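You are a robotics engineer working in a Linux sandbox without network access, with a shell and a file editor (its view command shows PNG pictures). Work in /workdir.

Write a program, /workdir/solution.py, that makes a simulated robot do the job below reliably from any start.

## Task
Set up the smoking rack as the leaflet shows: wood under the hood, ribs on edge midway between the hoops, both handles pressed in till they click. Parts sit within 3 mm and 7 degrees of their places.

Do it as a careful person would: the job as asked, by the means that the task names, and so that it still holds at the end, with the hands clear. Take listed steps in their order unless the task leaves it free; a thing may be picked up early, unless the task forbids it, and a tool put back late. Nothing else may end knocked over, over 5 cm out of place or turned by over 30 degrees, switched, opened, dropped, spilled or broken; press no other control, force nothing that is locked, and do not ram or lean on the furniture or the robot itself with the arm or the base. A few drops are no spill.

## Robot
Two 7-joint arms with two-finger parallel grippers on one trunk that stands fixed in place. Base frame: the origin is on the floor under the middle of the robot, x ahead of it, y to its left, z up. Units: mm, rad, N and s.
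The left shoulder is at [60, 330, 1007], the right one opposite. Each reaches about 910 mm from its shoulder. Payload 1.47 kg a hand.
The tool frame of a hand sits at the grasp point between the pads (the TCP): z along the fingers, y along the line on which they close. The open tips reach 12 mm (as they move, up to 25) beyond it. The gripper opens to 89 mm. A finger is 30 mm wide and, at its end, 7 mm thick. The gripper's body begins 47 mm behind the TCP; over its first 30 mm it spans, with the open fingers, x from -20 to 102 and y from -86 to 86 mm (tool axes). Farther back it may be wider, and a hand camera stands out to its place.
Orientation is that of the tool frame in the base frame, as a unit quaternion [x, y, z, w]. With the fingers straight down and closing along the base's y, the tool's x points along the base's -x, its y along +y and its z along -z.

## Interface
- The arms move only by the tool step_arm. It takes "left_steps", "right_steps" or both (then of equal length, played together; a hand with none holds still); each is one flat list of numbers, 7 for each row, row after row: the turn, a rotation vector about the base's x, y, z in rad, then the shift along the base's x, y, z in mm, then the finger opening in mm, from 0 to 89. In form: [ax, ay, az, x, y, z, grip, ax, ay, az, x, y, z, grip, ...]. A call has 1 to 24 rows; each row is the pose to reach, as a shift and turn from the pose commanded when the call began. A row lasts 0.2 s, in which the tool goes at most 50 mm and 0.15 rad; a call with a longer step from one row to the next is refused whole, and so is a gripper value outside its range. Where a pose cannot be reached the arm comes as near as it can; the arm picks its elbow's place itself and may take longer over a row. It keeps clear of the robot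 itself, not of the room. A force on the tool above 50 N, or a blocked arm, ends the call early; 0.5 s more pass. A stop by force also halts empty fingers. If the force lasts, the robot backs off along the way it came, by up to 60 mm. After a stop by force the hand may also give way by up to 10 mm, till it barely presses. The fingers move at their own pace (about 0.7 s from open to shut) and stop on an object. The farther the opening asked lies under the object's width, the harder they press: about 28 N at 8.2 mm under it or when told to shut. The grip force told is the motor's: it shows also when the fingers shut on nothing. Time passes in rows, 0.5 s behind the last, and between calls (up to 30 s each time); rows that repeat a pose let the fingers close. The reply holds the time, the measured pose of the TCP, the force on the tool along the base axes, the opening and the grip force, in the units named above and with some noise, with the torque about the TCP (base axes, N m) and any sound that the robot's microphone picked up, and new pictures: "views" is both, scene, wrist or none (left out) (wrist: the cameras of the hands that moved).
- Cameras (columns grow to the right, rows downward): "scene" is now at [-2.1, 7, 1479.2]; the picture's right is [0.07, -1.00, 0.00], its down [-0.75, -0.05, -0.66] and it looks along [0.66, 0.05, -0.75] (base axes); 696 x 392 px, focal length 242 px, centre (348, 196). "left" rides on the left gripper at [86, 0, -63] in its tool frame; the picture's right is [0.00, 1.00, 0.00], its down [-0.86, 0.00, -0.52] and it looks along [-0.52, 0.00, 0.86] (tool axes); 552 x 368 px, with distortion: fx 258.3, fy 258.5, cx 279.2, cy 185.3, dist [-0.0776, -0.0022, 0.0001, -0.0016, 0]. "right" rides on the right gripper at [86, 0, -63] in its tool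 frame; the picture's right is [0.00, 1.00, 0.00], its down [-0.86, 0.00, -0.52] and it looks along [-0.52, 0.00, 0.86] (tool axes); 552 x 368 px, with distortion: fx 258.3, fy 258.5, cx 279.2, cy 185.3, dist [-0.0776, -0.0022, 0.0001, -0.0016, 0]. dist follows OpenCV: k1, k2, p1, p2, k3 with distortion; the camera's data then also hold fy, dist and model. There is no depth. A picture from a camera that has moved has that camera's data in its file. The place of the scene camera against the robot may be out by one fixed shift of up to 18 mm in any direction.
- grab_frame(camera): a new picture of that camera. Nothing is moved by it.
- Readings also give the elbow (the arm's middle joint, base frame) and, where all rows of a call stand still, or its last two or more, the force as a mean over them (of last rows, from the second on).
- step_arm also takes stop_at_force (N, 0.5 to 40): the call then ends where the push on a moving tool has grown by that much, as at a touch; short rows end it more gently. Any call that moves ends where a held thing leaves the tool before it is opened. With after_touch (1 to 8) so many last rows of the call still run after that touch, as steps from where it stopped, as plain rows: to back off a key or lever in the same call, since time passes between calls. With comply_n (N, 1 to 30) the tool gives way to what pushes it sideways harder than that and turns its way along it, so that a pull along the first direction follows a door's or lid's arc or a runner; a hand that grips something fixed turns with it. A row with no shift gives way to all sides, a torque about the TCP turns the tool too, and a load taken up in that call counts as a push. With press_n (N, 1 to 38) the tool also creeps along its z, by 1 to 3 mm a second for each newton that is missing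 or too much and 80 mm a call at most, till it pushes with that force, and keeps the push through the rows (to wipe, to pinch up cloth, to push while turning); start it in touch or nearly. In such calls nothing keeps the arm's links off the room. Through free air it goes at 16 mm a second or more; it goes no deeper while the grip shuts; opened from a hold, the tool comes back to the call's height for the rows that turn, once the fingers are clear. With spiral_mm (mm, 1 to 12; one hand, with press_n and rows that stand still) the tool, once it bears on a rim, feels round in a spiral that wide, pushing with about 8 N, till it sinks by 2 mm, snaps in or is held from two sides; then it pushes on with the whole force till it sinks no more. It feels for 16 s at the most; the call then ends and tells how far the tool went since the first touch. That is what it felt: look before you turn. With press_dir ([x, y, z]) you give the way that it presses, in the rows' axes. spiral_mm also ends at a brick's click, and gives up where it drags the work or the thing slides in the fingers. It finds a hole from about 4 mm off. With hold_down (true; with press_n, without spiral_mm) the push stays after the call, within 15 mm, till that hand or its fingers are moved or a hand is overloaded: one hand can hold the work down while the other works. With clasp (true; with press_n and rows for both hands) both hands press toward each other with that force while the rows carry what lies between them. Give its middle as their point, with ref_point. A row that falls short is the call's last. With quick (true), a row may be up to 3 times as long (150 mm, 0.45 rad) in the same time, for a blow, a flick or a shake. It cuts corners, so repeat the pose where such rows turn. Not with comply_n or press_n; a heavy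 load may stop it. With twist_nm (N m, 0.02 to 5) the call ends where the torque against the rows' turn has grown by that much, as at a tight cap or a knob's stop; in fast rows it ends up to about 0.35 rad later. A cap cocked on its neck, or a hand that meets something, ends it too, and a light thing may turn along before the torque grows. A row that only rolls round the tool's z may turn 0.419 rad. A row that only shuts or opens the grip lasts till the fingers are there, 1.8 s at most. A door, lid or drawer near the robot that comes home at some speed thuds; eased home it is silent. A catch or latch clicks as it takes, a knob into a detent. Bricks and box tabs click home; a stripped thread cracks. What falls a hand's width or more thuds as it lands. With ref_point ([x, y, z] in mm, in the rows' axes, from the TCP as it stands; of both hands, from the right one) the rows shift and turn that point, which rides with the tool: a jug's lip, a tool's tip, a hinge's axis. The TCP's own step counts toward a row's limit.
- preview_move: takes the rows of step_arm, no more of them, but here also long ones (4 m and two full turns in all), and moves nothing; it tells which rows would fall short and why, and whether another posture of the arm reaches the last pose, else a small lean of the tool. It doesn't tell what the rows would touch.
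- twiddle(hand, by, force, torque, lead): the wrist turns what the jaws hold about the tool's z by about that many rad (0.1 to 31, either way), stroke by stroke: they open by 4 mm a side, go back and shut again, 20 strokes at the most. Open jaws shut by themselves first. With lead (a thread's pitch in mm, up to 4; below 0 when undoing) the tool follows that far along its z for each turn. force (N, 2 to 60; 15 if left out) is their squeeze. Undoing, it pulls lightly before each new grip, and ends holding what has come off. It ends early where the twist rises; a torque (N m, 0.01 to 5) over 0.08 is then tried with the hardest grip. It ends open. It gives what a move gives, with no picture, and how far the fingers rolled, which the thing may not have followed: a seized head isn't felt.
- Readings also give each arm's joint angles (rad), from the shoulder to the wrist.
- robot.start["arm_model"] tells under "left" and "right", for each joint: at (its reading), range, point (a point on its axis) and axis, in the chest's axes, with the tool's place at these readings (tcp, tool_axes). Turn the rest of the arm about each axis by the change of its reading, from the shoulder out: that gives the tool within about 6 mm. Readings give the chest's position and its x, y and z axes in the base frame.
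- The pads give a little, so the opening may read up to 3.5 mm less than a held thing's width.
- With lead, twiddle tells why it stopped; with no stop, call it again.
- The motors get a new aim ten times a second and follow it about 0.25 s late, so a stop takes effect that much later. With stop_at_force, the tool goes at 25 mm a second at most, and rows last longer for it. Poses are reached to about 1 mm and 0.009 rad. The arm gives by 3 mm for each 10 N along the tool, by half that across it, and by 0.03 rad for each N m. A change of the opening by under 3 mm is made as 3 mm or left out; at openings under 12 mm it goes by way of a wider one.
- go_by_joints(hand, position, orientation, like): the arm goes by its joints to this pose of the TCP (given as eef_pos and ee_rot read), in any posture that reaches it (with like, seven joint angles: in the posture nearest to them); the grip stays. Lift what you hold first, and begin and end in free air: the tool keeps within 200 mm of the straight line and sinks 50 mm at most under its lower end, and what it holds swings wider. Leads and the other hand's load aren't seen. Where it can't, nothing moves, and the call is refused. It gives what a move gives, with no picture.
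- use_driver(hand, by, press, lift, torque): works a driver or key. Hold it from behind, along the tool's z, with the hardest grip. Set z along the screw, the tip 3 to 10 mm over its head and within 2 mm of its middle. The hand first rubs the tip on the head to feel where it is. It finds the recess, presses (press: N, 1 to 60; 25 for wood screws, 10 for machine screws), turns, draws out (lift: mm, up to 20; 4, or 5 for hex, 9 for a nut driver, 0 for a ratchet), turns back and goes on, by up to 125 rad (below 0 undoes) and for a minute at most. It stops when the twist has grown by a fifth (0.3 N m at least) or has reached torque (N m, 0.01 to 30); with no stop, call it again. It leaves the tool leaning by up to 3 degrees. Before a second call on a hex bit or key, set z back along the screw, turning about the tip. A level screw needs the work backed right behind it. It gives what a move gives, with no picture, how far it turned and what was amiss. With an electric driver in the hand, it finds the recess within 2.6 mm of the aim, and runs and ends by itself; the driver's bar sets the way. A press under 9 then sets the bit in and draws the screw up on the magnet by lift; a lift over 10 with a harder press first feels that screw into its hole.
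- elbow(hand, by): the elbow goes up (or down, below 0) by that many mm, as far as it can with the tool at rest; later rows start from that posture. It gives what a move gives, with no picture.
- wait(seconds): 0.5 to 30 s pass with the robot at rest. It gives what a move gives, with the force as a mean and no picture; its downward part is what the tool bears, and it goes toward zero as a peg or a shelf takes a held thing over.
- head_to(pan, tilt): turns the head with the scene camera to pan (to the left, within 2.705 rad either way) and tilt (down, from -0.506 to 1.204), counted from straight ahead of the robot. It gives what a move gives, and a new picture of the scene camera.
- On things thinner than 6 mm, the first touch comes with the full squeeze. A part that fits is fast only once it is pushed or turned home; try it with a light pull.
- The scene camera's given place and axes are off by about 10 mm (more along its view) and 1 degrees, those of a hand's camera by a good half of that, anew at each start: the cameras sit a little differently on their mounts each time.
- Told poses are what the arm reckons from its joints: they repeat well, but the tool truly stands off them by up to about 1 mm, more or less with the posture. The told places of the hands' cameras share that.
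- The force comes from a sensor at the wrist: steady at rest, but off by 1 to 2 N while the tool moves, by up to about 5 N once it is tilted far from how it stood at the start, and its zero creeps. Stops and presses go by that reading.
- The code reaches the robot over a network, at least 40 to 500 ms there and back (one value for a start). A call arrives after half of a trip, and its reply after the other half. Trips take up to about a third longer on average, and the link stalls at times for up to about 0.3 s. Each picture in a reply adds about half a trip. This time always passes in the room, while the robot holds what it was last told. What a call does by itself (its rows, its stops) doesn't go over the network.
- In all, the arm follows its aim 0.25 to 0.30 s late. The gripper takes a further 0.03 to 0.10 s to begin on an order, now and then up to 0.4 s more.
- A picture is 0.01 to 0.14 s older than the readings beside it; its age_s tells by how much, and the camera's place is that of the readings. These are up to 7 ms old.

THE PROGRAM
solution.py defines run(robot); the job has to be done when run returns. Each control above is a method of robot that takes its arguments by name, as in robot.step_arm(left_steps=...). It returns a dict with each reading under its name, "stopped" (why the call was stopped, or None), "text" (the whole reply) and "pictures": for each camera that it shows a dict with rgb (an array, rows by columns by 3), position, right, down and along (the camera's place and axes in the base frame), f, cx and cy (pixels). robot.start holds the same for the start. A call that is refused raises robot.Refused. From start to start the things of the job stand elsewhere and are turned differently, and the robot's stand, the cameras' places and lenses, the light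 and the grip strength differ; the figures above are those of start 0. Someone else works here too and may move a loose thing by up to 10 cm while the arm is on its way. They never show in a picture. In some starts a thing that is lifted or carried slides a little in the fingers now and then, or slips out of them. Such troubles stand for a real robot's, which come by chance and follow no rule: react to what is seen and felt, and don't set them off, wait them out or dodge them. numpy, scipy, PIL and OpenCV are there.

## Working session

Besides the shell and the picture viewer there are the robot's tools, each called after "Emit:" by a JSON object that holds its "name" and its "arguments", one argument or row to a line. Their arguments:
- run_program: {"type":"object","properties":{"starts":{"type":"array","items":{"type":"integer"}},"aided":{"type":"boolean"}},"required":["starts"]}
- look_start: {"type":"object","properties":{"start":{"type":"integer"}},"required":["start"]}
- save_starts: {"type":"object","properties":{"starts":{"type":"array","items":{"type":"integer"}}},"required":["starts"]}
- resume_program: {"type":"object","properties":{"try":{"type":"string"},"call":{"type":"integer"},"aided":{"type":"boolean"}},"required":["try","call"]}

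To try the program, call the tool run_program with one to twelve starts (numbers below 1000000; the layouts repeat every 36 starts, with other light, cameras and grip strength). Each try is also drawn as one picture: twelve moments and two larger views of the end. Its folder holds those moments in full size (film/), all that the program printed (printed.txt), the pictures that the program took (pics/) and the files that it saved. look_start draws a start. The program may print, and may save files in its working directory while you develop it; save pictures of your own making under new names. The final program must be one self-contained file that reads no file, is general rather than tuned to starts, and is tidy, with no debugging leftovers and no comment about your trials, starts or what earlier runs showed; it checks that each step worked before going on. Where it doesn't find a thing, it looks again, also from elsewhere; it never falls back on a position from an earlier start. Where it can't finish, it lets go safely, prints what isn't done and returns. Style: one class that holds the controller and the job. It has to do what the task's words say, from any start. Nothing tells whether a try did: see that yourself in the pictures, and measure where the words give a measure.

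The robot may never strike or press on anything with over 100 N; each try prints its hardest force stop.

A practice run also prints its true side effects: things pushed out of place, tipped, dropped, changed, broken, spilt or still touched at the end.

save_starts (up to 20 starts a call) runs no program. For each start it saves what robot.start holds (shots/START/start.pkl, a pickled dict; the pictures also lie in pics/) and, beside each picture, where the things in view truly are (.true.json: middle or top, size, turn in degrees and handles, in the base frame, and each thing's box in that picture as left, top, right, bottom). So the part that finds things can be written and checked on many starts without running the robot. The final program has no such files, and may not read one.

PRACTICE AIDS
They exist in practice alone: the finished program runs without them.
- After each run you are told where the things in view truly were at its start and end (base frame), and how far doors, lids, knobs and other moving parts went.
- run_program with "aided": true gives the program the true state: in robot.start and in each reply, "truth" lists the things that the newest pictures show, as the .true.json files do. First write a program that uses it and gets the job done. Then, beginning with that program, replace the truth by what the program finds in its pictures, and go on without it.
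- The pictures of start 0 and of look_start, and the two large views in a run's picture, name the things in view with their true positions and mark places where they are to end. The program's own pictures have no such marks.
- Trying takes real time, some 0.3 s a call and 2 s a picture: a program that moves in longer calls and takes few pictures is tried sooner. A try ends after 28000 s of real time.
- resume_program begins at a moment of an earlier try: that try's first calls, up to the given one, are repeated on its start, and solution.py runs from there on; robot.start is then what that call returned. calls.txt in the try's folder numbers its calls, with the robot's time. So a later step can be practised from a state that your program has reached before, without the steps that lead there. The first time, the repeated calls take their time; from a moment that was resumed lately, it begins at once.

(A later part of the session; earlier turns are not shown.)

View /workdir/v/a.png

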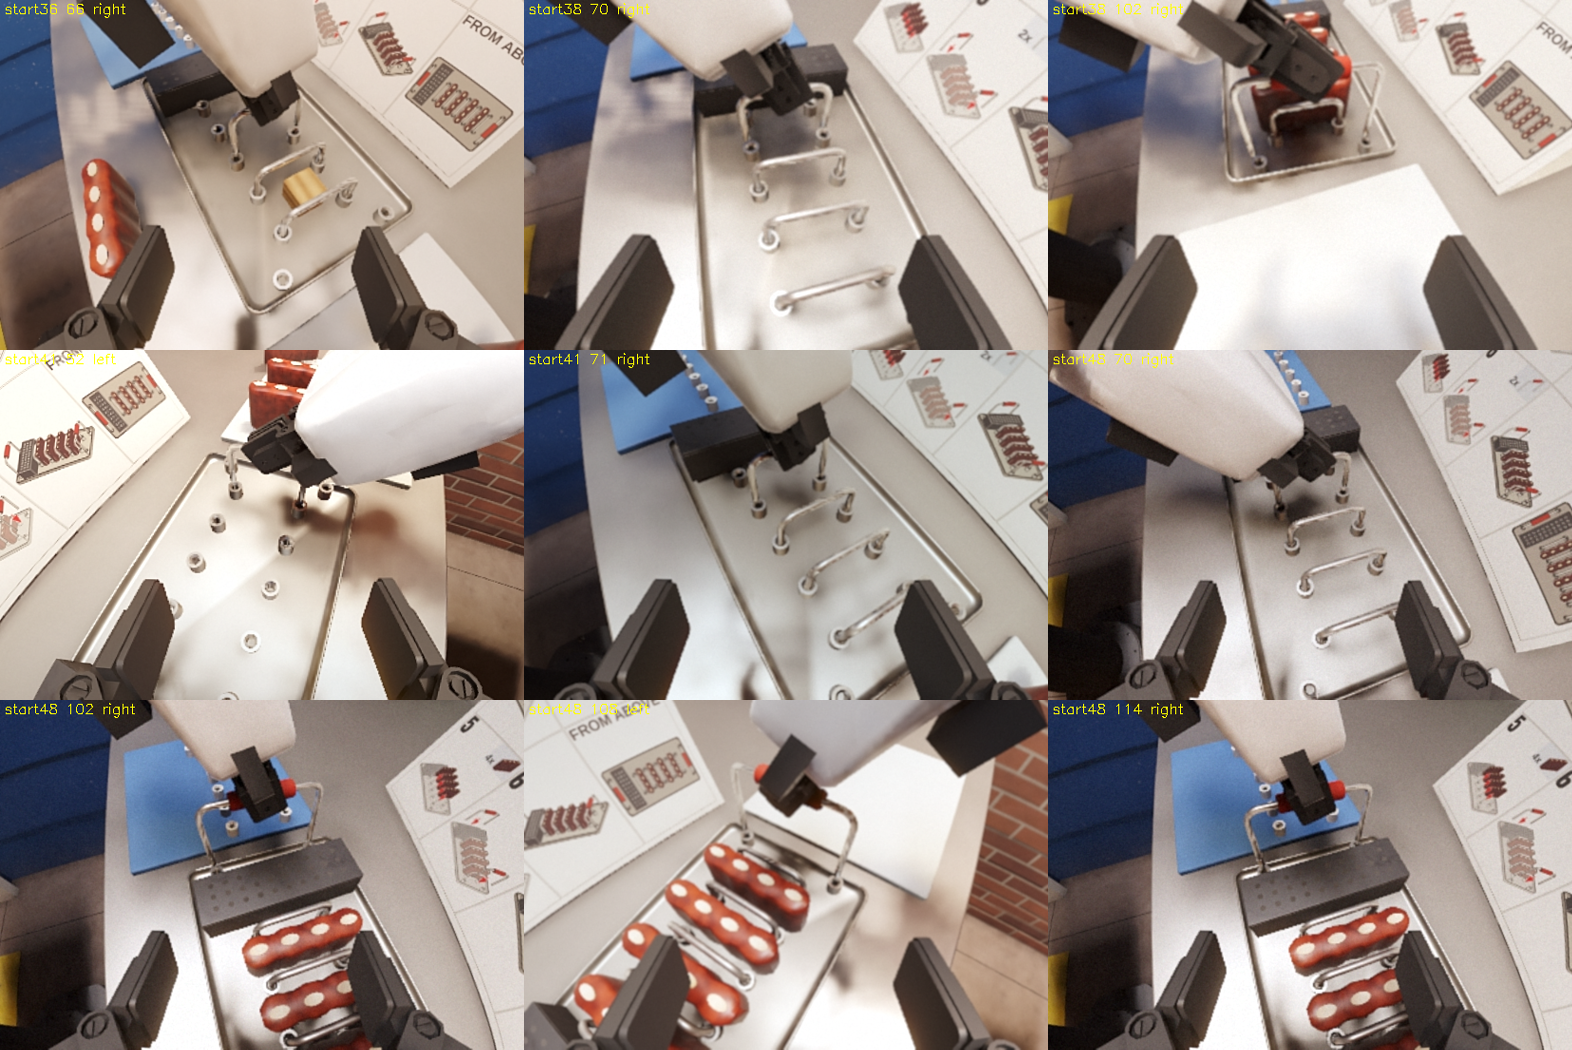

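```bash
cd /workdir; cat mk.sh; wc -l src/*.py; cat src/a_geom.py src/a_vision.py src/a_edges.py
```

```text
cd /workdir; cat src/a_geom.py src/a_vision.py src/a_edges.py src/b_motion.py src/c_plan.py src/d_see.py src/e_find.py src/f_track.py src/g_job.py > clean.py
if [ "$1" = final ]; then cp clean.py solution.py; else cat clean.py src/z_dev.py > solution.py; fi
python3 -m py_compile solution.py && wc -l solution.py
   53 src/a_edges.py
  243 src/a_geom.py
  179 src/a_vision.py
  143 src/b_motion.py
   89 src/c_plan.py
  195 src/d_see.py
   98 src/e_find.py
  137 src/f_track.py
  176 src/g_job.py
   24 src/plan_test.py
  113 src/x_aided.py
   70 src/z_dev.py
 1520 total
"""Sets up the smoking rack: wood, hood, hoops, ribs and handles, in the leaflet's order.

Lengths are in mm and angles in degrees. A pose is a 4 x 4 matrix. Every part has its origin
in its middle, x along its length, y across it and z up. The pan has its origin on the table,
x along its short side and y toward the wood cells, so that a seated part lies parallel to it.
"""
import itertools
from types import SimpleNamespace as Record

import cv2
import numpy as np
from scipy.optimize import least_squares
from scipy.spatial.transform import Rotation

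TABLE = 740.0
UP = np.array([0.0, 0.0, 1.0])
SIDE = {"left": 1, "right": -1}
OTHER = {"left": "right", "right": "left"}
CAMERA = (86.0, 0.0, -63.0)

PAN_FLOOR, SOCKET_TOP, LADDER_TOP, LADDER_Y = 5.0, 19.0, 16.0, 103.0
HOOP_ROWS = (62.0, 18.0, -26.0, -70.0, -114.0)
GAP_ROWS = (40.0, -4.0, -48.0, -92.0)
HANDLE_ROWS = (146.0, -146.0)
HALF_SPAN = {"hoop": 35.0, "handle": 55.0}
SOCKETS = [(s * HALF_SPAN[kind], y) for kind, rows in (("hoop", HOOP_ROWS), ("handle", HANDLE_ROWS))
           for y in rows for s in (-1, 1)]
HOLDERS = [("hoop", y) for y in range(-115, 30, 36)] + [("handle", 71), ("handle", 115)]
SHADES = np.array([0.0, 0.2, 0.45, 0.65, 0.8, 0.92, 1.0])
BONES = (-37.5, -12.5, 12.5, 37.5)

# size; solids as (middle, half size, rounding); places in the pan; spots in the pan where the
# part can wait for the other hand; how deep the pads may reach below its top; radius of the
# round bar that it is held by, if any; how high it hovers over its place; from how high it is
# let go; its play there; the push that overcomes a binding fit.
KINDS = {
    "chunk": Record(size=(29, 29, 29), solids=[((0, 0, 0), (14.5, 14.5, 14.5), 0)],
                    places=[(x, LADDER_Y) for x in (55.5, 18.5, -18.5, -55.5)],
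                    waits=[(0, y) for y in GAP_ROWS], depths=(15, 12), bar=0,
                    hover=28, gap=0, play=2.0, push=0),
    "hood": Record(size=(159, 49, 37), solids=[((0, 0, 0), (79.5, 24.5, 18.5), 0)],
                   places=[(0, LADDER_Y)], waits=[(0, y) for y in HOOP_ROWS[1:4]],
                   depths=(21, 16), bar=0, hover=45, gap=0, play=1.2, push=0),
    "hoop": Record(size=(76, 6, 50), solids=[((0, 0, 0), (35, 0, 22), 3)],
                   places=[(0, y) for y in HOOP_ROWS], waits=[(0, y) for y in HOOP_ROWS],
                   depths=(19, 15, 11), bar=3, hover=30, gap=0, play=1.8, push=16),
    "rib": Record(size=(100, 24, 58), solids=[((0, 0, 0), (46, 8, 25), 4)],
                  places=[(0, y) for y in GAP_ROWS], waits=[(0, y) for y in GAP_ROWS],
                  depths=(12,), bar=0, hover=65, gap=5, play=1.0, push=0),
    "handle": Record(size=(117, 16, 88),
                     solids=[((0, 0, -2), (55, 0, 38), 3.5), ((0, 0, 36), (26, 0, 0), 8)],
                     places=[(0, y) for y in HANDLE_ROWS], waits=[(0, y) for y in HANDLE_ROWS],
                     depths=(24,), bar=8, hover=30, gap=0, play=1.8, push=10),
}
PROBES = np.array([(0, 0), (0, 1), (0, -1), (1, 0), (-1, 0), (0, 2), (0, -2),
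                   (1, 1), (-1, -1), (1, -1), (-1, 1)])
COLOURED = ("chunk", "rib", "handle")
SURE = {"pan": 0.3, "board": 0.3, "chunk": 0.4, "hood": 0.4, "hoop": 0.35, "rib": 0.35,
        "handle": 0.35}
PAN_SOLIDS = ([((0, 0, 2.5), (88, 158, 2.5), 0), ((0, LADDER_Y, 8), (75.5, 20, 8), 0)]
              + [((s * 87, 0, 7), (1, 157, 5), 2) for s in (-1, 1)]
              + [((0, s * 157, 7), (87, 1, 5), 2) for s in (-1, 1)]
              + [((x, y, 9), (4, 4, 7), 3) for x, y in SOCKETS])


def pose(xyz=(0, 0, 0), yaw=0.0, pitch=0.0, roll=0.0):
    """A pose from a place and turns about z, y and x."""
    T = np.eye(4)
    T[:3, :3] = Rotation.from_euler("ZYX", [yaw, pitch, roll], degrees=True).as_matrix()
    T[:3, 3] = xyz
    return T


def nudge(x):
    """A pose from a shift and a rotation vector."""
    T = np.eye(4)
    T[:3, :3] = cv2.Rodrigues(np.radians(np.asarray(x[3:6], float)))[0]
    T[:3, 3] = x[:3]
    return T


def vector(T):
    """The shift and the rotation vector of a pose."""
    return np.r_[T[:3, 3], np.degrees(Rotation.from_matrix(T[:3, :3]).as_rotvec())]


def inverse(T):
    result = np.eye(4)
    result[:3, :3] = T[:3, :3].T
    result[:3, 3] = -T[:3, :3].T @ T[:3, 3]
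    return result


def apply(T, points):
    return np.asarray(points, float) @ T[:3, :3].T + T[:3, 3]


def shifted(T, by):
    result = T.copy()
    result[:3, 3] += by
    return result


def heading(T):
    return np.degrees(np.arctan2(T[1, 0], T[0, 0]))


def tool_pose(xyz=(0, 0, 0), yaw=0.0, lean=0.0):
    """The hand with its camera toward yaw and its fingers leaning that way from straight down."""
    return pose(xyz, yaw, -lean, 180)


def rest_pose(hand):
    return tool_pose((540, 430 * SIDE[hand], 980), lean=20)


def tool_angles(T):
    return Rotation.from_matrix(T[:3, :3] * (1, -1, -1)).as_euler("ZYX", degrees=True)


def between(start, goal, share):
    """A tool pose part way between two others; the camera turns by way of the front."""
    angles = (1 - share) * tool_angles(start) + share * tool_angles(goal)
    return pose((1 - share) * start[:3, 3] + share * goal[:3, 3], *(angles + (0, 0, 180)))


def symmetries(kind):
    """The turns that leave a part looking the same."""
    if kind != "chunk":
        return [pose(), pose(yaw=180)]
    tops = [pose(roll=r) for r in (0, 90, 180, 270)] + [pose(pitch=p) for p in (90, 270)]
    return [top @ pose(yaw=yaw) for top in tops for yaw in (0, 90, 180, 270)]


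def upright(kind, T):
    """The same pose of a part, told so that its z points most nearly up."""
    return max((T @ turn for turn in symmetries(kind)), key=lambda S: S[2, 2] + 0.01 * S[0, 0])


def difference(kind, T, other):
    """The shift and the least angle from one pose of a part to another."""
    off = inverse(T) @ other
    return off[:3, 3], min(np.linalg.norm(vector(off @ turn)[3:]) for turn in symmetries(kind))


def overlap(kind, T, other):
    """Whether two poses of a part are too close to belong to different parts."""
    reach = np.maximum(0.7 * np.array(KINDS[kind].size), 12)
    return (np.abs(apply(inverse(other), T[:3, 3])) < reach).all()


def tilt(T):
    return np.degrees(np.arccos(np.clip(T[2, 2], -1, 1)))


def stands_in(fixture, T):
    """Whether a part stands in the pan, or in the board's holders."""
    return (np.abs(apply(inverse(fixture), T[:3, 3])[:2]) < (80, 155)).all()


def on_table(T):
    return 400 < T[0, 3] < 980 and abs(T[1, 3]) < 750 and TABLE - 2 < T[2, 3] < TABLE + 110


def finger_length(opening):
    """How far the finger tips reach beyond the TCP."""
    return np.sqrt(55 ** 2 - (opening / 2 - 9) ** 2) - 30


def hand_points(opening):
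    """Points on the hand's surface in the tool frame."""
    def grid(xs, ys, zs):
        return np.array(list(itertools.product(xs, ys, zs)), float)

    y, tip = opening / 2, finger_length(opening)
    elbow = np.array([50 + 0.39 * opening, -33 - 0.37 * opening])
    flare = np.linspace([y + 14, tip - 42], elbow, 9)
    finger = np.vstack([grid((-12, -6, 0, 6, 12), (y, y + 3.5, y + 7), [tip]),
                        grid((-15, 15), (y, y + 7), tip - np.arange(3, 42, 6)),
                        grid((-9, 0, 9), [y + 13], tip - np.arange(8, 42, 6))])
    knuckle = np.array([(x, *yz) for x in (-13, 0, 13) for yz in [*flare, elbow - (0, 15)]])
    body = np.vstack([grid((-24, -12, 0, 12, 24), np.linspace(-52, 52, 14), [-47]),
                      grid((-30, 30), np.linspace(-52, 52, 8), (-65, -90, -120, -150)),
                      grid((-55, -40), np.linspace(-28, 28, 8), (-75, -95, -115)),
                      grid((40, 55, 70, 85, 102), np.linspace(-20, 20, 6), (-56, -80))])
    mirror = np.array([1, -1, 1])
    return np.vstack([finger, finger * mirror, knuckle, knuckle * mirror, body])


def placed_solids(T, solids):
    """Rounded boxes in the base frame, as (base-to-box pose, half size, rounding)."""
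    return [(inverse(T @ pose(middle)), np.array(half, float), r) for middle, half, r in solids]


def clearance(points, solids):
    """The least distance of points from rounded boxes; below zero inside one."""
    least = np.inf
    middle = points.mean(0)
    spread = np.linalg.norm(points - middle, axis=1).max()
    for to_box, half, r in solids:
        if np.linalg.norm(apply(to_box, middle)) - np.linalg.norm(half) - r - spread < 10:
            d = np.abs(apply(to_box, points)) - half
            outside = np.linalg.norm(np.maximum(d, 0), axis=1)
            least = min(least, (outside + np.minimum(d.max(1), 0)).min() - r)
    return least


def stretch(hand, tool):
    """How far the wrist is from the shoulder at this tool pose; the arm is straight at 649."""
    along = tool[:3, 2]
    flange = tool[:3, 3] - 247 * along - (60, 330 * SIDE[hand], 1007)
    axial = flange @ along
    return np.hypot(axial, np.linalg.norm(flange - axial * along) - 76)


def arm_tool(arm, joints):
    """The tool's pose in the chest's frame at these joint angles."""
    T = np.eye(4)
    for axis, point, angle in zip(arm["axis"], arm["point"], np.subtract(joints, arm["at"])):
        turn = nudge(np.r_[0, 0, 0, np.degrees(angle) * np.array(axis)])
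        T = T @ shifted(turn, point - apply(turn, point))
    tool = pose(arm["tcp"])
    tool[:3, :3] = np.array(arm["tool_axes"]).T
    return T @ tool


def grasps(kind):
    """The ways to hold a part from above: the tool in the part's frame, and their costs."""
    spec, found = KINDS[kind], []
    rolls = (0, -12, 12, -24, 24, -36, 36) if spec.bar else (0,)
    offsets = (0, 5) if kind == "chunk" else (0, -14, 14)
    for lean, roll, depth, offset in itertools.product(
            (8, 18, 28, 38, 48), rolls, spec.depths, offsets):
        p = np.radians(lean)
        sag = 12 * np.sin(p) + 3 * (1 - np.cos(p))
        bar = pose((offset + lean / 5, 0, spec.size[2] / 2 - spec.bar), roll=roll)
        tip = bar @ tool_pose((0, 0, spec.bar - depth + sag), lean=lean)
        cost = (abs(lean - 18) / 12 + abs(roll) / 8 + 12 * abs(offset) / spec.size[0]
                + (spec.depths[0] - depth) / 3)
        found.append(Record(tool=tip @ pose((0, 0, -finger_length(spec.size[1]))),
                            away=bar[:3, 2], cost=cost, lean=lean, roll=roll, depth=depth))
    return found


def unit(vectors):
    return vectors / (np.linalg.norm(vectors, axis=-1, keepdims=True) + 1e-9)


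def best(fits):
    return max(fits, key=lambda fit: fit.score)


def line(start, end, step=4.0):
    """Points along a line, each followed by the line's direction."""
    way = np.subtract(end, start, dtype=float)
    count = max(1, round(np.linalg.norm(way) / step))
    shares = (np.arange(count)[:, None] + 0.5) / count
    return np.c_[start + way * shares, np.tile(unit(way), (count, 1))]


def ring(middle, radius, count, first=0.0, span=2 * np.pi, squash=1.0):
    """Points round a level circle or ellipse, each followed by its direction there."""
    angles = first + span * (np.arange(count) + 0.5) / count
    cos, sin, zero = np.cos(angles), np.sin(angles), np.zeros(count)
    return np.c_[middle + radius * np.c_[cos, squash * sin, zero],
                 unit(np.c_[-sin, squash * cos, zero])]


def edges(curves, eye, cue=0, radius=0.0):
    """Rows of point, normal and cue for curves seen from eye, or for both flanks of round bars.

    The normal stands across the curve and the line of sight. The cue is 1 where the thing's
    own colour ends along the normal, -1 where it begins, and 0 for any kind of edge.
    """
    curve = np.vstack(curves)
    normals = unit(np.cross(curve[:, 3:], eye - curve[:, :3]))
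    return np.vstack([np.c_[curve[:, :3] + radius * n, n, np.full(len(n), cue)]
                      for n in ([normals, -normals] if radius else [normals])])


def outline(corners, eye, cue, step=3.5):
    """The outline of the convex body with these corners."""
    look = unit(corners.mean(0) - eye)
    across = unit(np.cross(look, np.eye(3)[np.abs(look).argmin()]))
    rays = corners - eye
    flat = rays @ np.c_[across, np.cross(look, across)] / (rays @ look)[:, None] * (rays @ look).mean()
    order = cv2.convexHull(flat.astype(np.float32), returnPoints=False)[:, 0]
    order = np.r_[order, order[0]]
    lengths = np.r_[0, np.cumsum(np.linalg.norm(np.diff(flat[order], axis=0), axis=1))]
    at = np.interp(np.arange(step / 2, lengths[-1], step), lengths, np.arange(len(order)))
    first, ways = corners[order[at.astype(int)]], np.diff(corners[order], axis=0)[at.astype(int)]
    rows = edges([np.c_[first + ways * (at % 1)[:, None], ways]], eye, cue)
    rows[:, 3:6] *= np.sign(((rows[:, :3] - corners.mean(0)) * rows[:, 3:6]).sum(1))[:, None]
    return rows


def creases(size, eye):
    """The edges of a box between two faces that are both in view."""
    half, curves = np.array(size) / 2, [np.zeros((0, 6))]
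    for axis, s, t in itertools.product(range(3), (-1, 1), (-1, 1)):
        along, a, b = np.roll(np.eye(3), -axis, axis=0) * [[1], [s], [t]]
        middle = (a + b) * half
        if (unit(eye - middle) @ np.c_[a, b]).min() > 0.15:
            curves.append(line(middle - along * (half - 2), middle + along * (half - 2)))
    return edges(curves, eye)


def mirrored(points):
    """Points of one octant with their mirror images in the others."""
    return np.vstack([np.multiply(points, signs) for signs in itertools.product((-1, 1), repeat=3)])


def socket_edges(spots, eye, foot, top, radius, bore=None):
    """The rims, flanks and feet of upright sockets."""
    curves = []
    for x, y in spots:
        curves += [ring((x, y, top), r, n) for r, n in ((radius, 18), (bore, 8)) if r]
        toward = np.arctan2(eye[1] - y, eye[0] - x)
        if np.hypot(eye[0] - x, eye[1] - y) > 0.25 * eye[2]:
            curves.append(ring((x, y, foot), radius, 6, toward - 1.2, 2.4))
            for angle in (toward - 1.5, toward + 1.5):
                spot = (x + radius * np.cos(angle), y + radius * np.sin(angle))
                curves.append(line((*spot, foot), (*spot, top - 4), 5))
    return edges(curves, eye)


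def pan_edges(eye):
    curves = []
    for s in (-1, 1):
        curves += [line((s * 87.4, -140, 13), (s * 87.4, 140, 13), 7),
                   line((-70, s * 157.2, 13), (70, s * 157.2, 13), 7)]
        for wall in (-1.4, 1.4):
            y = LADDER_Y + s * 18.5 + wall
            curves.append(line((-72, y, LADDER_TOP), (72, y, LADDER_TOP), 6))
    for x, wall in itertools.product(np.arange(-74, 75, 37), (-1.4, 1.4)):
        curves.append(line((x + wall, LADDER_Y - 14, LADDER_TOP),
                           (x + wall, LADDER_Y + 14, LADDER_TOP), 5))
    return np.vstack([edges(curves, eye),
                      socket_edges(SOCKETS, eye, PAN_FLOOR, SOCKET_TOP, 7.4, 4.75)])


def pixels(view, points):
    """Where points in the camera's frame lie in its picture."""
    depth = np.maximum(points[..., 2], 1e-3)
    x, y = points[..., 0] / depth, points[..., 1] / depth
    k1, k2, p1, p2, k3 = view.dist
    r = np.minimum(x * x + y * y, 3.3)
    gain = 1 + r * (k1 + r * (k2 + r * k3))
    bent = np.stack([x * gain + 2 * p1 * x * y + p2 * (r + 2 * x * x),
                     y * gain + p1 * (r + 2 * y * y) + 2 * p2 * x * y], -1)
    return (bent * view.focal + view.centre).astype(np.float32)


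def sample(image, where):
    return cv2.remap(image, where, None, cv2.INTER_LINEAR)


def in_picture(view, where, border=4):
    return ((where > border) & (where < np.array(view.lab.shape[1::-1]) - 1 - border)).all(-1)


def hidden(points, eye, solids):
    """Which points lie behind or inside one of the boxes, seen from eye."""
    result = np.zeros(len(points), bool)
    for to_box, half, r in solids:
        origin = apply(to_box, eye)
        way = apply(to_box, points) - origin + 1e-9
        a, b = (-half - r - origin) / way, (half + r - origin) / way
        enter, leave = np.minimum(a, b).max(1), np.maximum(a, b).min(1)
        result |= (enter < leave) & (enter < 0.995) & (leave > 0)
    return result


def hand_solids(tool, opening):
    """The fingers, as boxes that hide things from the hand's own camera."""
    y, tip = opening / 2, finger_length(opening)
    boxes = [((0, y + 4, tip - 21), (15.5, 4, 22)), ((0, y + 11, tip - 28), (10, 3.5, 21)),
             ((0, y + 25, tip - 58), (14, 22, 20)), ((0, y + 45, tip - 75), (14, 25, 18))]
    return placed_solids(tool, [(np.multiply(middle, (1, s, 1)), half, 0)
                                for middle, half in boxes for s in (-1, 1)])


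def direction_field(image, faint):
    """Edge directions as double angles, of length one where an edge is well above faint."""
    gx, gy = (np.atleast_3d(cv2.Scharr(image, -1, *order)) / 32 for order in ((1, 0), (0, 1)))
    xx, yy, xy = (gx * gx).sum(2), (gy * gy).sum(2), (gx * gy).sum(2)
    return np.dstack([xx - yy, 2 * xy]) / (xx + yy + faint ** 2)[..., None]


def chroma(rgb):
    """Red over green and green over blue, as logarithms, which shadows hardly change."""
    return -np.diff(np.log(rgb + 0.05), axis=-1)


def double_angle(normals):
    x, y = unit(normals).T
    return np.c_[x * x - y * y, 2 * x * y]


def find_edges(view, colour, where, normals, cues, reach):
    """For each expected edge: how far along its normal the nearest real one is, and how clear."""
    steps = np.arange(-reach - 1, reach + 1.01, 0.5, dtype=np.float32)
    normals = normals.astype(np.float32)
    probes = where[:, None] + normals[:, None] * steps[:, None]
    aside = (normals[:, ::-1] * np.float32([-1, 1]))[:, None]

    profile = sum(sample(view.lab, probes + k * aside) for k in (-1, 0, 1)) / 3
    strength = np.linalg.norm(profile[:, 2:] - profile[:, :-2], axis=2) / view.grain
    if cues.any():
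        inward = 1.5 * normals[:, None] * cues[:, None, None].astype(np.float32)
        fall = sample(colour, probes[:, 1:-1] - inward) - sample(colour, probes[:, 1:-1] + inward)
        trust = np.where(cues[:, None] == 0, 1, np.clip((fall - 0.08) / 0.25, 0, 1))[:, 1:-1]
    else:
        trust = np.ones_like(strength[:, 1:-1])
    before, here, after = strength[:, :-2], strength[:, 1:-1], strength[:, 2:]
    merit = trust * ((here >= after) & (here > before)) * np.minimum(here, 4 + 0.2 * here)
    merit = merit * np.exp(-0.5 * (steps[2:-2] / (0.6 * reach)) ** 2)
    peak = (np.arange(len(where)), merit.argmax(1))
    a, b, c = before[peak], here[peak], after[peak]
    offset = steps[2:-2][peak[1]] + np.clip(0.25 * (a - c) / np.minimum(a - 2 * b + c, -1e-6), -0.25, 0.25)
    return offset, np.clip((b - 0.7) / 2.3, 0, 1) * (merit[peak] > 0) * trust[peak]


def board_edges(eye):
    return socket_edges([(s * HALF_SPAN[kind], y) for kind, y in HOLDERS for s in (-1, 1)],
                        eye, 10, 24, 7.4, 4.9)


def chunk_edges(eye):
    corners = mirrored([np.roll((14.5, 13.5, 13.5), i) for i in range(3)])
    return np.vstack([outline(corners, eye, 1, 3), creases((28.4,) * 3, eye)])


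def hood_edges(eye):
    rows = [outline(mirrored([(79.5, 24.5, 18.5)]), eye, 0, 4), creases((159, 49, 37), eye)]
    if eye[2] > 40:
        rows.append(edges([ring((x, y, 18.5), 2.75, 6, x) for x in range(-63, 64, 14)
                           for y in (-12, 0, 12)], eye))
    return np.vstack(rows)


def rib_edges(eye):
    corners = mirrored(np.vstack([ring((37.5, 0, z), r, 5, -0.2, 2.0, 0.92)[:, :3]
                                  for z, r in ((24, 12.3), (27, 11), (28.5, 9))]))
    rows = [outline(corners, eye, 1, 4)]
    if eye[2] > 50:
        bones = edges([ring((x, 0, 29), 7, 12, squash=0.55) for x in BONES], eye, -1)
        inward = np.repeat([(x, 0, 29) for x in BONES], 12, axis=0) - bones[:, :3]
        bones[:, 3:6] *= -np.sign((inward * bones[:, 3:6]).sum(1))[:, None]
        rows.append(bones)
    return np.vstack(rows)


def wire(half_span, foot, top, bend, gap):
    """The middle line of a wire arch, less a gap in the middle of its bar."""
    corner = ring((half_span - bend, top - bend, 0), bend, 5, 0, np.pi / 2)[:, [0, 2, 1, 3, 5, 4]]
    half = np.vstack([line((half_span, 0, foot), (half_span, 0, top - bend), 3), corner,
                      line((gap, 0, top), (half_span - bend, 0, top), 3)])
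    return [half, half * (-1, 1, 1, -1, 1, 1)]


def hoop_edges(eye):
    return edges(wire(35, -9, 22, 11, 0), eye, radius=2.9)


def handle_edges(eye):
    disc = ring((0, 0, 0), 1, 16)[:, [2, 0, 1]]
    sleeve = np.vstack([disc * r + (s * x, 0, 36) for x, r in ((27.5, 8), (29, 6.8)) for s in (-1, 1)])
    return np.vstack([outline(sleeve, eye, 1, 2), edges(wire(55, -28, 36, 12, 32), eye, radius=2.9)])


EDGES = {"pan": pan_edges, "board": board_edges, "chunk": chunk_edges, "hood": hood_edges,
         "hoop": hoop_edges, "rib": rib_edges, "handle": handle_edges}
```

```bash
cd /workdir; cat src/b_motion.py src/c_plan.py
```

```text
class Setback(Exception):
    """A step didn't go as planned; the job goes on from a fresh look."""


class GiveUp(Exception):
    """The job can't be finished."""


class SmokingRack:
    """The robot's controller and its job."""

    def __init__(self, robot):
        self.robot = robot
        self.state = dict(robot.start)
        self.grip = {hand: 89.0 for hand in SIDE}
        self.mount = {hand: np.eye(4) for hand in SIDE}
        self.grey = {hand: np.zeros((len(SHADES), 2)) for hand in SIDE}
        self.grasps = {kind: grasps(kind) for kind in KINDS}
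        self.pan = self.board = None
        self.parts = [Record(kind=kind, pose=None, last=None, place=None, tries=0)
                      for kind, spec in KINDS.items() for _ in spec.places]
        self.sounds = []

    # ---- Moving ----

    def call(self, control, **arguments):
        """Uses one of the robot's controls and keeps the readings."""
        reply = getattr(self.robot, control)(**arguments)
        self.state.update(reply)
        if reply.get("heard"):
            self.sounds.append(str(reply["heard"]))
        return reply

    def tool(self, hand):
        T = np.eye(4)
        T[:3, :3] = Rotation.from_quat(self.state[hand + "_ee_rot"]).as_matrix()
        T[:3, 3] = self.state[hand + "_eef_pos"]
        return T

    def opening(self, hand):
        return self.state[hand + "_opening"]

    def force(self, hand):
        return np.array(self.state[hand + "_ft_force"], float)

    def rows(self, hand, steps, **options):
        """Plays rows of (turn, shift); returns why they were stopped, if they were."""
        flat = [float(v) for step in steps for v in (*step, self.grip[hand])]
        return self.call("step_arm", **{hand + "_steps": flat}, **options)["stopped"]

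    def shift(self, hand, by, step=10.0, hold=2, **options):
        """Moves the hand's aim in a straight line."""
        count = int(np.clip(np.ceil(np.linalg.norm(by) / step), 1, 21))
        shares = [*np.arange(1, count + 1) / count, *[1] * hold]
        return self.rows(hand, [(0, 0, 0, *np.multiply(by, s)) for s in shares], **options)

    def move(self, hand, goal, step=45.0, hold=0, **options):
        """Moves the tool straight to a pose; returns why it was stopped, if it was."""
        start = self.tool(hand)
        way = goal[:3, 3] - start[:3, 3]
        turn = np.abs(tool_angles(goal) - tool_angles(start)).sum()
        count = int(np.ceil(max(np.linalg.norm(way) / step, turn / 8, 1)))
        steps = [(*np.radians(vector(between(start, goal, share) @ inverse(start))[3:]),
                  *way * share) for share in np.arange(1, min(count, 20) + 1) / count]
        if count <= 20:
            return self.rows(hand, steps + steps[-1:] * hold, **options)
        stopped = self.rows(hand, steps, **options)
        if stopped or self.miss(hand, between(start, goal, 20 / count)) > 40:
            return stopped or "out of reach"
        return self.move(hand, goal, step, hold, **options)

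    def miss(self, hand, goal):
        """How far the tool is from a pose, with a degree counted as a millimetre."""
        return np.linalg.norm(vector(inverse(goal) @ self.tool(hand)))

    def settle(self, hand, goal, within=0.35):
        """Brings the tool exactly to a nearby pose in free air."""
        for _ in range(3):
            if self.miss(hand, goal) < within:
                return
            if self.move(hand, goal, step=20, hold=2):
                raise Setback("the hand met something")
        if self.miss(hand, goal) > 2:
            raise Setback("the hand can't reach its aim")

    def posture(self, hand, goal):
        """Joint angles for a tool pose, with the elbow up and the wrist untwisted."""
        arm = self.robot.start["arm_model"][hand]
        to_goal = inverse(shifted(goal, -np.array(self.state["chest position"])))
        offset = goal[:3, 3] - self.state["chest position"] - arm["point"][1]
        swing = np.arctan2(offset[1], offset[0]) * arm["axis"][0][2]
        low, high = np.array(arm["range"]).T
        return least_squares(
            lambda q: np.r_[vector(to_goal @ arm_tool(arm, q)) * (1, 1, 1, 4, 4, 4),
                            4 * q[2], 2 * q[4]],
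            [swing, 0.5, 0, 1.7, 0, 1.2, 0], bounds=(low, high), max_nfev=40).x

    def go(self, hand, goal):
        """Takes the arm by its joints to a sound posture for a tool pose."""
        try:
            return self.call("go_by_joints", hand=hand, position=goal[:3, 3].tolist(),
                             orientation=Rotation.from_matrix(goal[:3, :3]).as_quat().tolist(),
                             like=self.posture(hand, goal).tolist())["stopped"]
        except self.robot.Refused:
            return self.move(hand, goal)

    def swing(self, hand, goal):
        """Goes by the joints, in stages where the tool would sag on the way."""
        arm = self.robot.start["arm_model"][hand]
        way = np.linspace(self.state[hand + "_joint angles"], self.posture(hand, goal), 9)
        heights = [arm_tool(arm, joints)[2, 3] for joints in way]
        if min(heights) < min(heights[0], heights[-1]) - 10 and self.miss(hand, goal) > 120:
            return self.swing(hand, between(self.tool(hand), goal, 0.5)) or self.swing(hand, goal)
        return self.go(hand, goal)

    def travel(self, hand, goal, hang=25.0):
        """Takes the tool to a pose over all that is on the way; it carries hang mm below it."""
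        here, there = self.tool(hand), goal[:3, 3]
        track = np.linspace(here[:2, 3], there[:2], 12)
        tops = [part.pose[2, 3] + np.abs(part.pose[2, :3]) @ KINDS[part.kind].size / 2
                for part in self.parts if part.pose is not None
                and np.linalg.norm(track - part.pose[:2, 3], axis=1).min() < 200]
        level = max(tops + [TABLE + 45]) + 25 + hang
        rise, fall = max(0, level - here[2, 3]), max(0, level - there[2])
        if (rise and self.move(hand, shifted(here, rise * UP))
                or self.swing(hand, shifted(goal, fall * UP))
                or self.miss(hand, goal) > 2 and self.move(hand, goal, hold=1)):
            raise Setback("the arm was stopped on its way")

    def rest(self, hand):
        """Takes an empty hand out of the other's way."""
        if self.miss(hand, rest_pose(hand)) > 20:
            self.travel(hand, rest_pose(hand))

    def set_grip(self, hand, opening):
        self.grip[hand] = float(np.clip(opening, 0, 89))
        self.shift(hand, (0, 0, 0), hold=3)

    def press(self, hand, force):
        """Pushes straight down with this force, giving way sideways."""
        return self.rows(hand, [(0,) * 6] * 11, press_n=force, press_dir=[0, 0, -1], comply_n=2)

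    # ---- Planning: which hand takes which part where, and how ----

    def solids(self, without=None):
        """All that the hand must not touch."""
        found = placed_solids(pose((700, 0, TABLE - 50)), [((0, 0, 0), (400, 900, 50), 0)])
        found += placed_solids(self.pan, PAN_SOLIDS)
        for part in self.parts:
            if part is not without and part.pose is not None:
                found += placed_solids(part.pose, KINDS[part.kind].solids)
        return found

    def room(self, T, grasp, opening, solids):
        """The hand's clearance on its way in to a grasp of a part at T."""
        points = apply(grasp.tool, hand_points(opening))
        return clearance(apply(T, np.vstack([points + grasp.away * d for d in (0, 12, 30)])), solids)

    def strain(self, hand, tool):
        """A cost for how awkward a tool pose is; infinite beyond the arm's means."""
        far = max(stretch(hand, tool), stretch(hand, shifted(tool, 40 * UP)))
        yaw = abs(heading(tool))
        if far > 636 or yaw > 115 or tool[2, 2] > -0.55 or tool[2, 0] < 0:
            return np.inf
        return max(0, far - 585) / 10 + max(0, far - 620) / 4 + (yaw / 80) ** 2

    def seat(self, kind, spot):
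        """The pose in the pan of a part that stands on the floor at this spot."""
        return pose((*spot, PAN_FLOOR + KINDS[kind].size[2] / 2))

    def plan(self, part, start, spot, hands=SIDE):
        """The best way for one hand to bring a part from a pose to a spot in the pan, if any."""
        kind, spec = part.kind, KINDS[part.kind]
        skews = (0, -10, 10) if kind == "chunk" else (0,)
        starts = [(abs(skew) / 3 + tilt(start @ turn) ** 2 / 300, start @ turn @ pose(yaw=skew))
                  for turn in symmetries(kind) if tilt(start @ turn) < 52 for skew in skews]
        goals = [self.seat(kind, spot) @ turn for turn in symmetries(kind) if tilt(turn) < 1]
        options = []
        for hand, grasp in itertools.product(hands, self.grasps[kind]):
            picks = [(cost + self.strain(hand, T @ grasp.tool), T) for cost, T in starts]
            puts = [(self.strain(hand, self.pan @ T @ grasp.tool), T) for T in goals]
            options += [(grasp.cost + a + b, hand, grasp, source, goal)
                        for a, source in picks for b, goal in puts if a + b < np.inf]
        solids, choice = self.solids(part), None
        for cost, hand, grasp, source, goal in sorted(options, key=lambda option: option[0]):
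            if choice and cost >= choice.cost:
                break
            at_goal = self.room(shifted(self.pan @ goal, spec.gap * UP), grasp, spec.size[1] + 6, solids)
            if at_goal < 0.5:
                continue
            for spare, extra in ((14, 0), (8, 1.5)):
                at_source = self.room(source, grasp, spec.size[1] + spare, solids)
                total = cost + extra + 1.5 * max(0, 4 - at_source) + max(0, 2.5 - at_goal)
                if at_source > 0 and (choice is None or total < choice.cost):
                    choice = Record(cost=total, part=part, hand=hand, grasp=grasp, source=source,
                                    goal=goal, opening=spec.size[1] + spare, spot=spot, final=True)
        return choice

    def plan_relay(self, part, spot):
        """The first of two moves that bring a part to its place by way of a spot in the pan."""
        others = [other.pose for other in self.parts if other.kind == part.kind and other.pose is not None]
        choice = None
        for wait in KINDS[part.kind].waits:
            waiting = self.pan @ self.seat(part.kind, wait)
            if wait == spot or any(overlap(part.kind, T, waiting) for T in others):
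                continue
            first = self.plan(part, part.pose, wait)
            second = first and self.plan(part, waiting, spot, [OTHER[first.hand]])
            if second and (choice is None or first.cost + second.cost + 8 < choice.cost):
                choice = first
                choice.cost, choice.final = first.cost + second.cost + 8, False
        return choice

    def next_move(self, kind):
        """The next move for this kind of part: the place farthest from the supply goes first."""
        mine = [part for part in self.parts if part.kind == kind and part.pose is not None]
        loose = [part for part in mine if part.place is None]
        free = [spot for spot in KINDS[kind].places if spot not in [part.place for part in mine]]
        if not loose:
            return None
        supply = apply(inverse(self.pan), np.mean([part.pose[:3, 3] for part in loose], axis=0))
        for spot in sorted(free, key=lambda spot: -abs(spot[1] - 9 * supply[1]) - spot[0] / 9):
            there = self.pan @ self.seat(kind, spot)
            movers = [part for part in loose if overlap(kind, part.pose, there)] or loose
            moves = [self.plan(part, part.pose, spot) for part in movers]
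            if min((move.cost for move in moves if move), default=np.inf) > 10:
                moves += [self.plan_relay(part, spot) for part in movers]
            if any(moves):
                return min(filter(None, moves), key=lambda move: move.cost)
        return None
```

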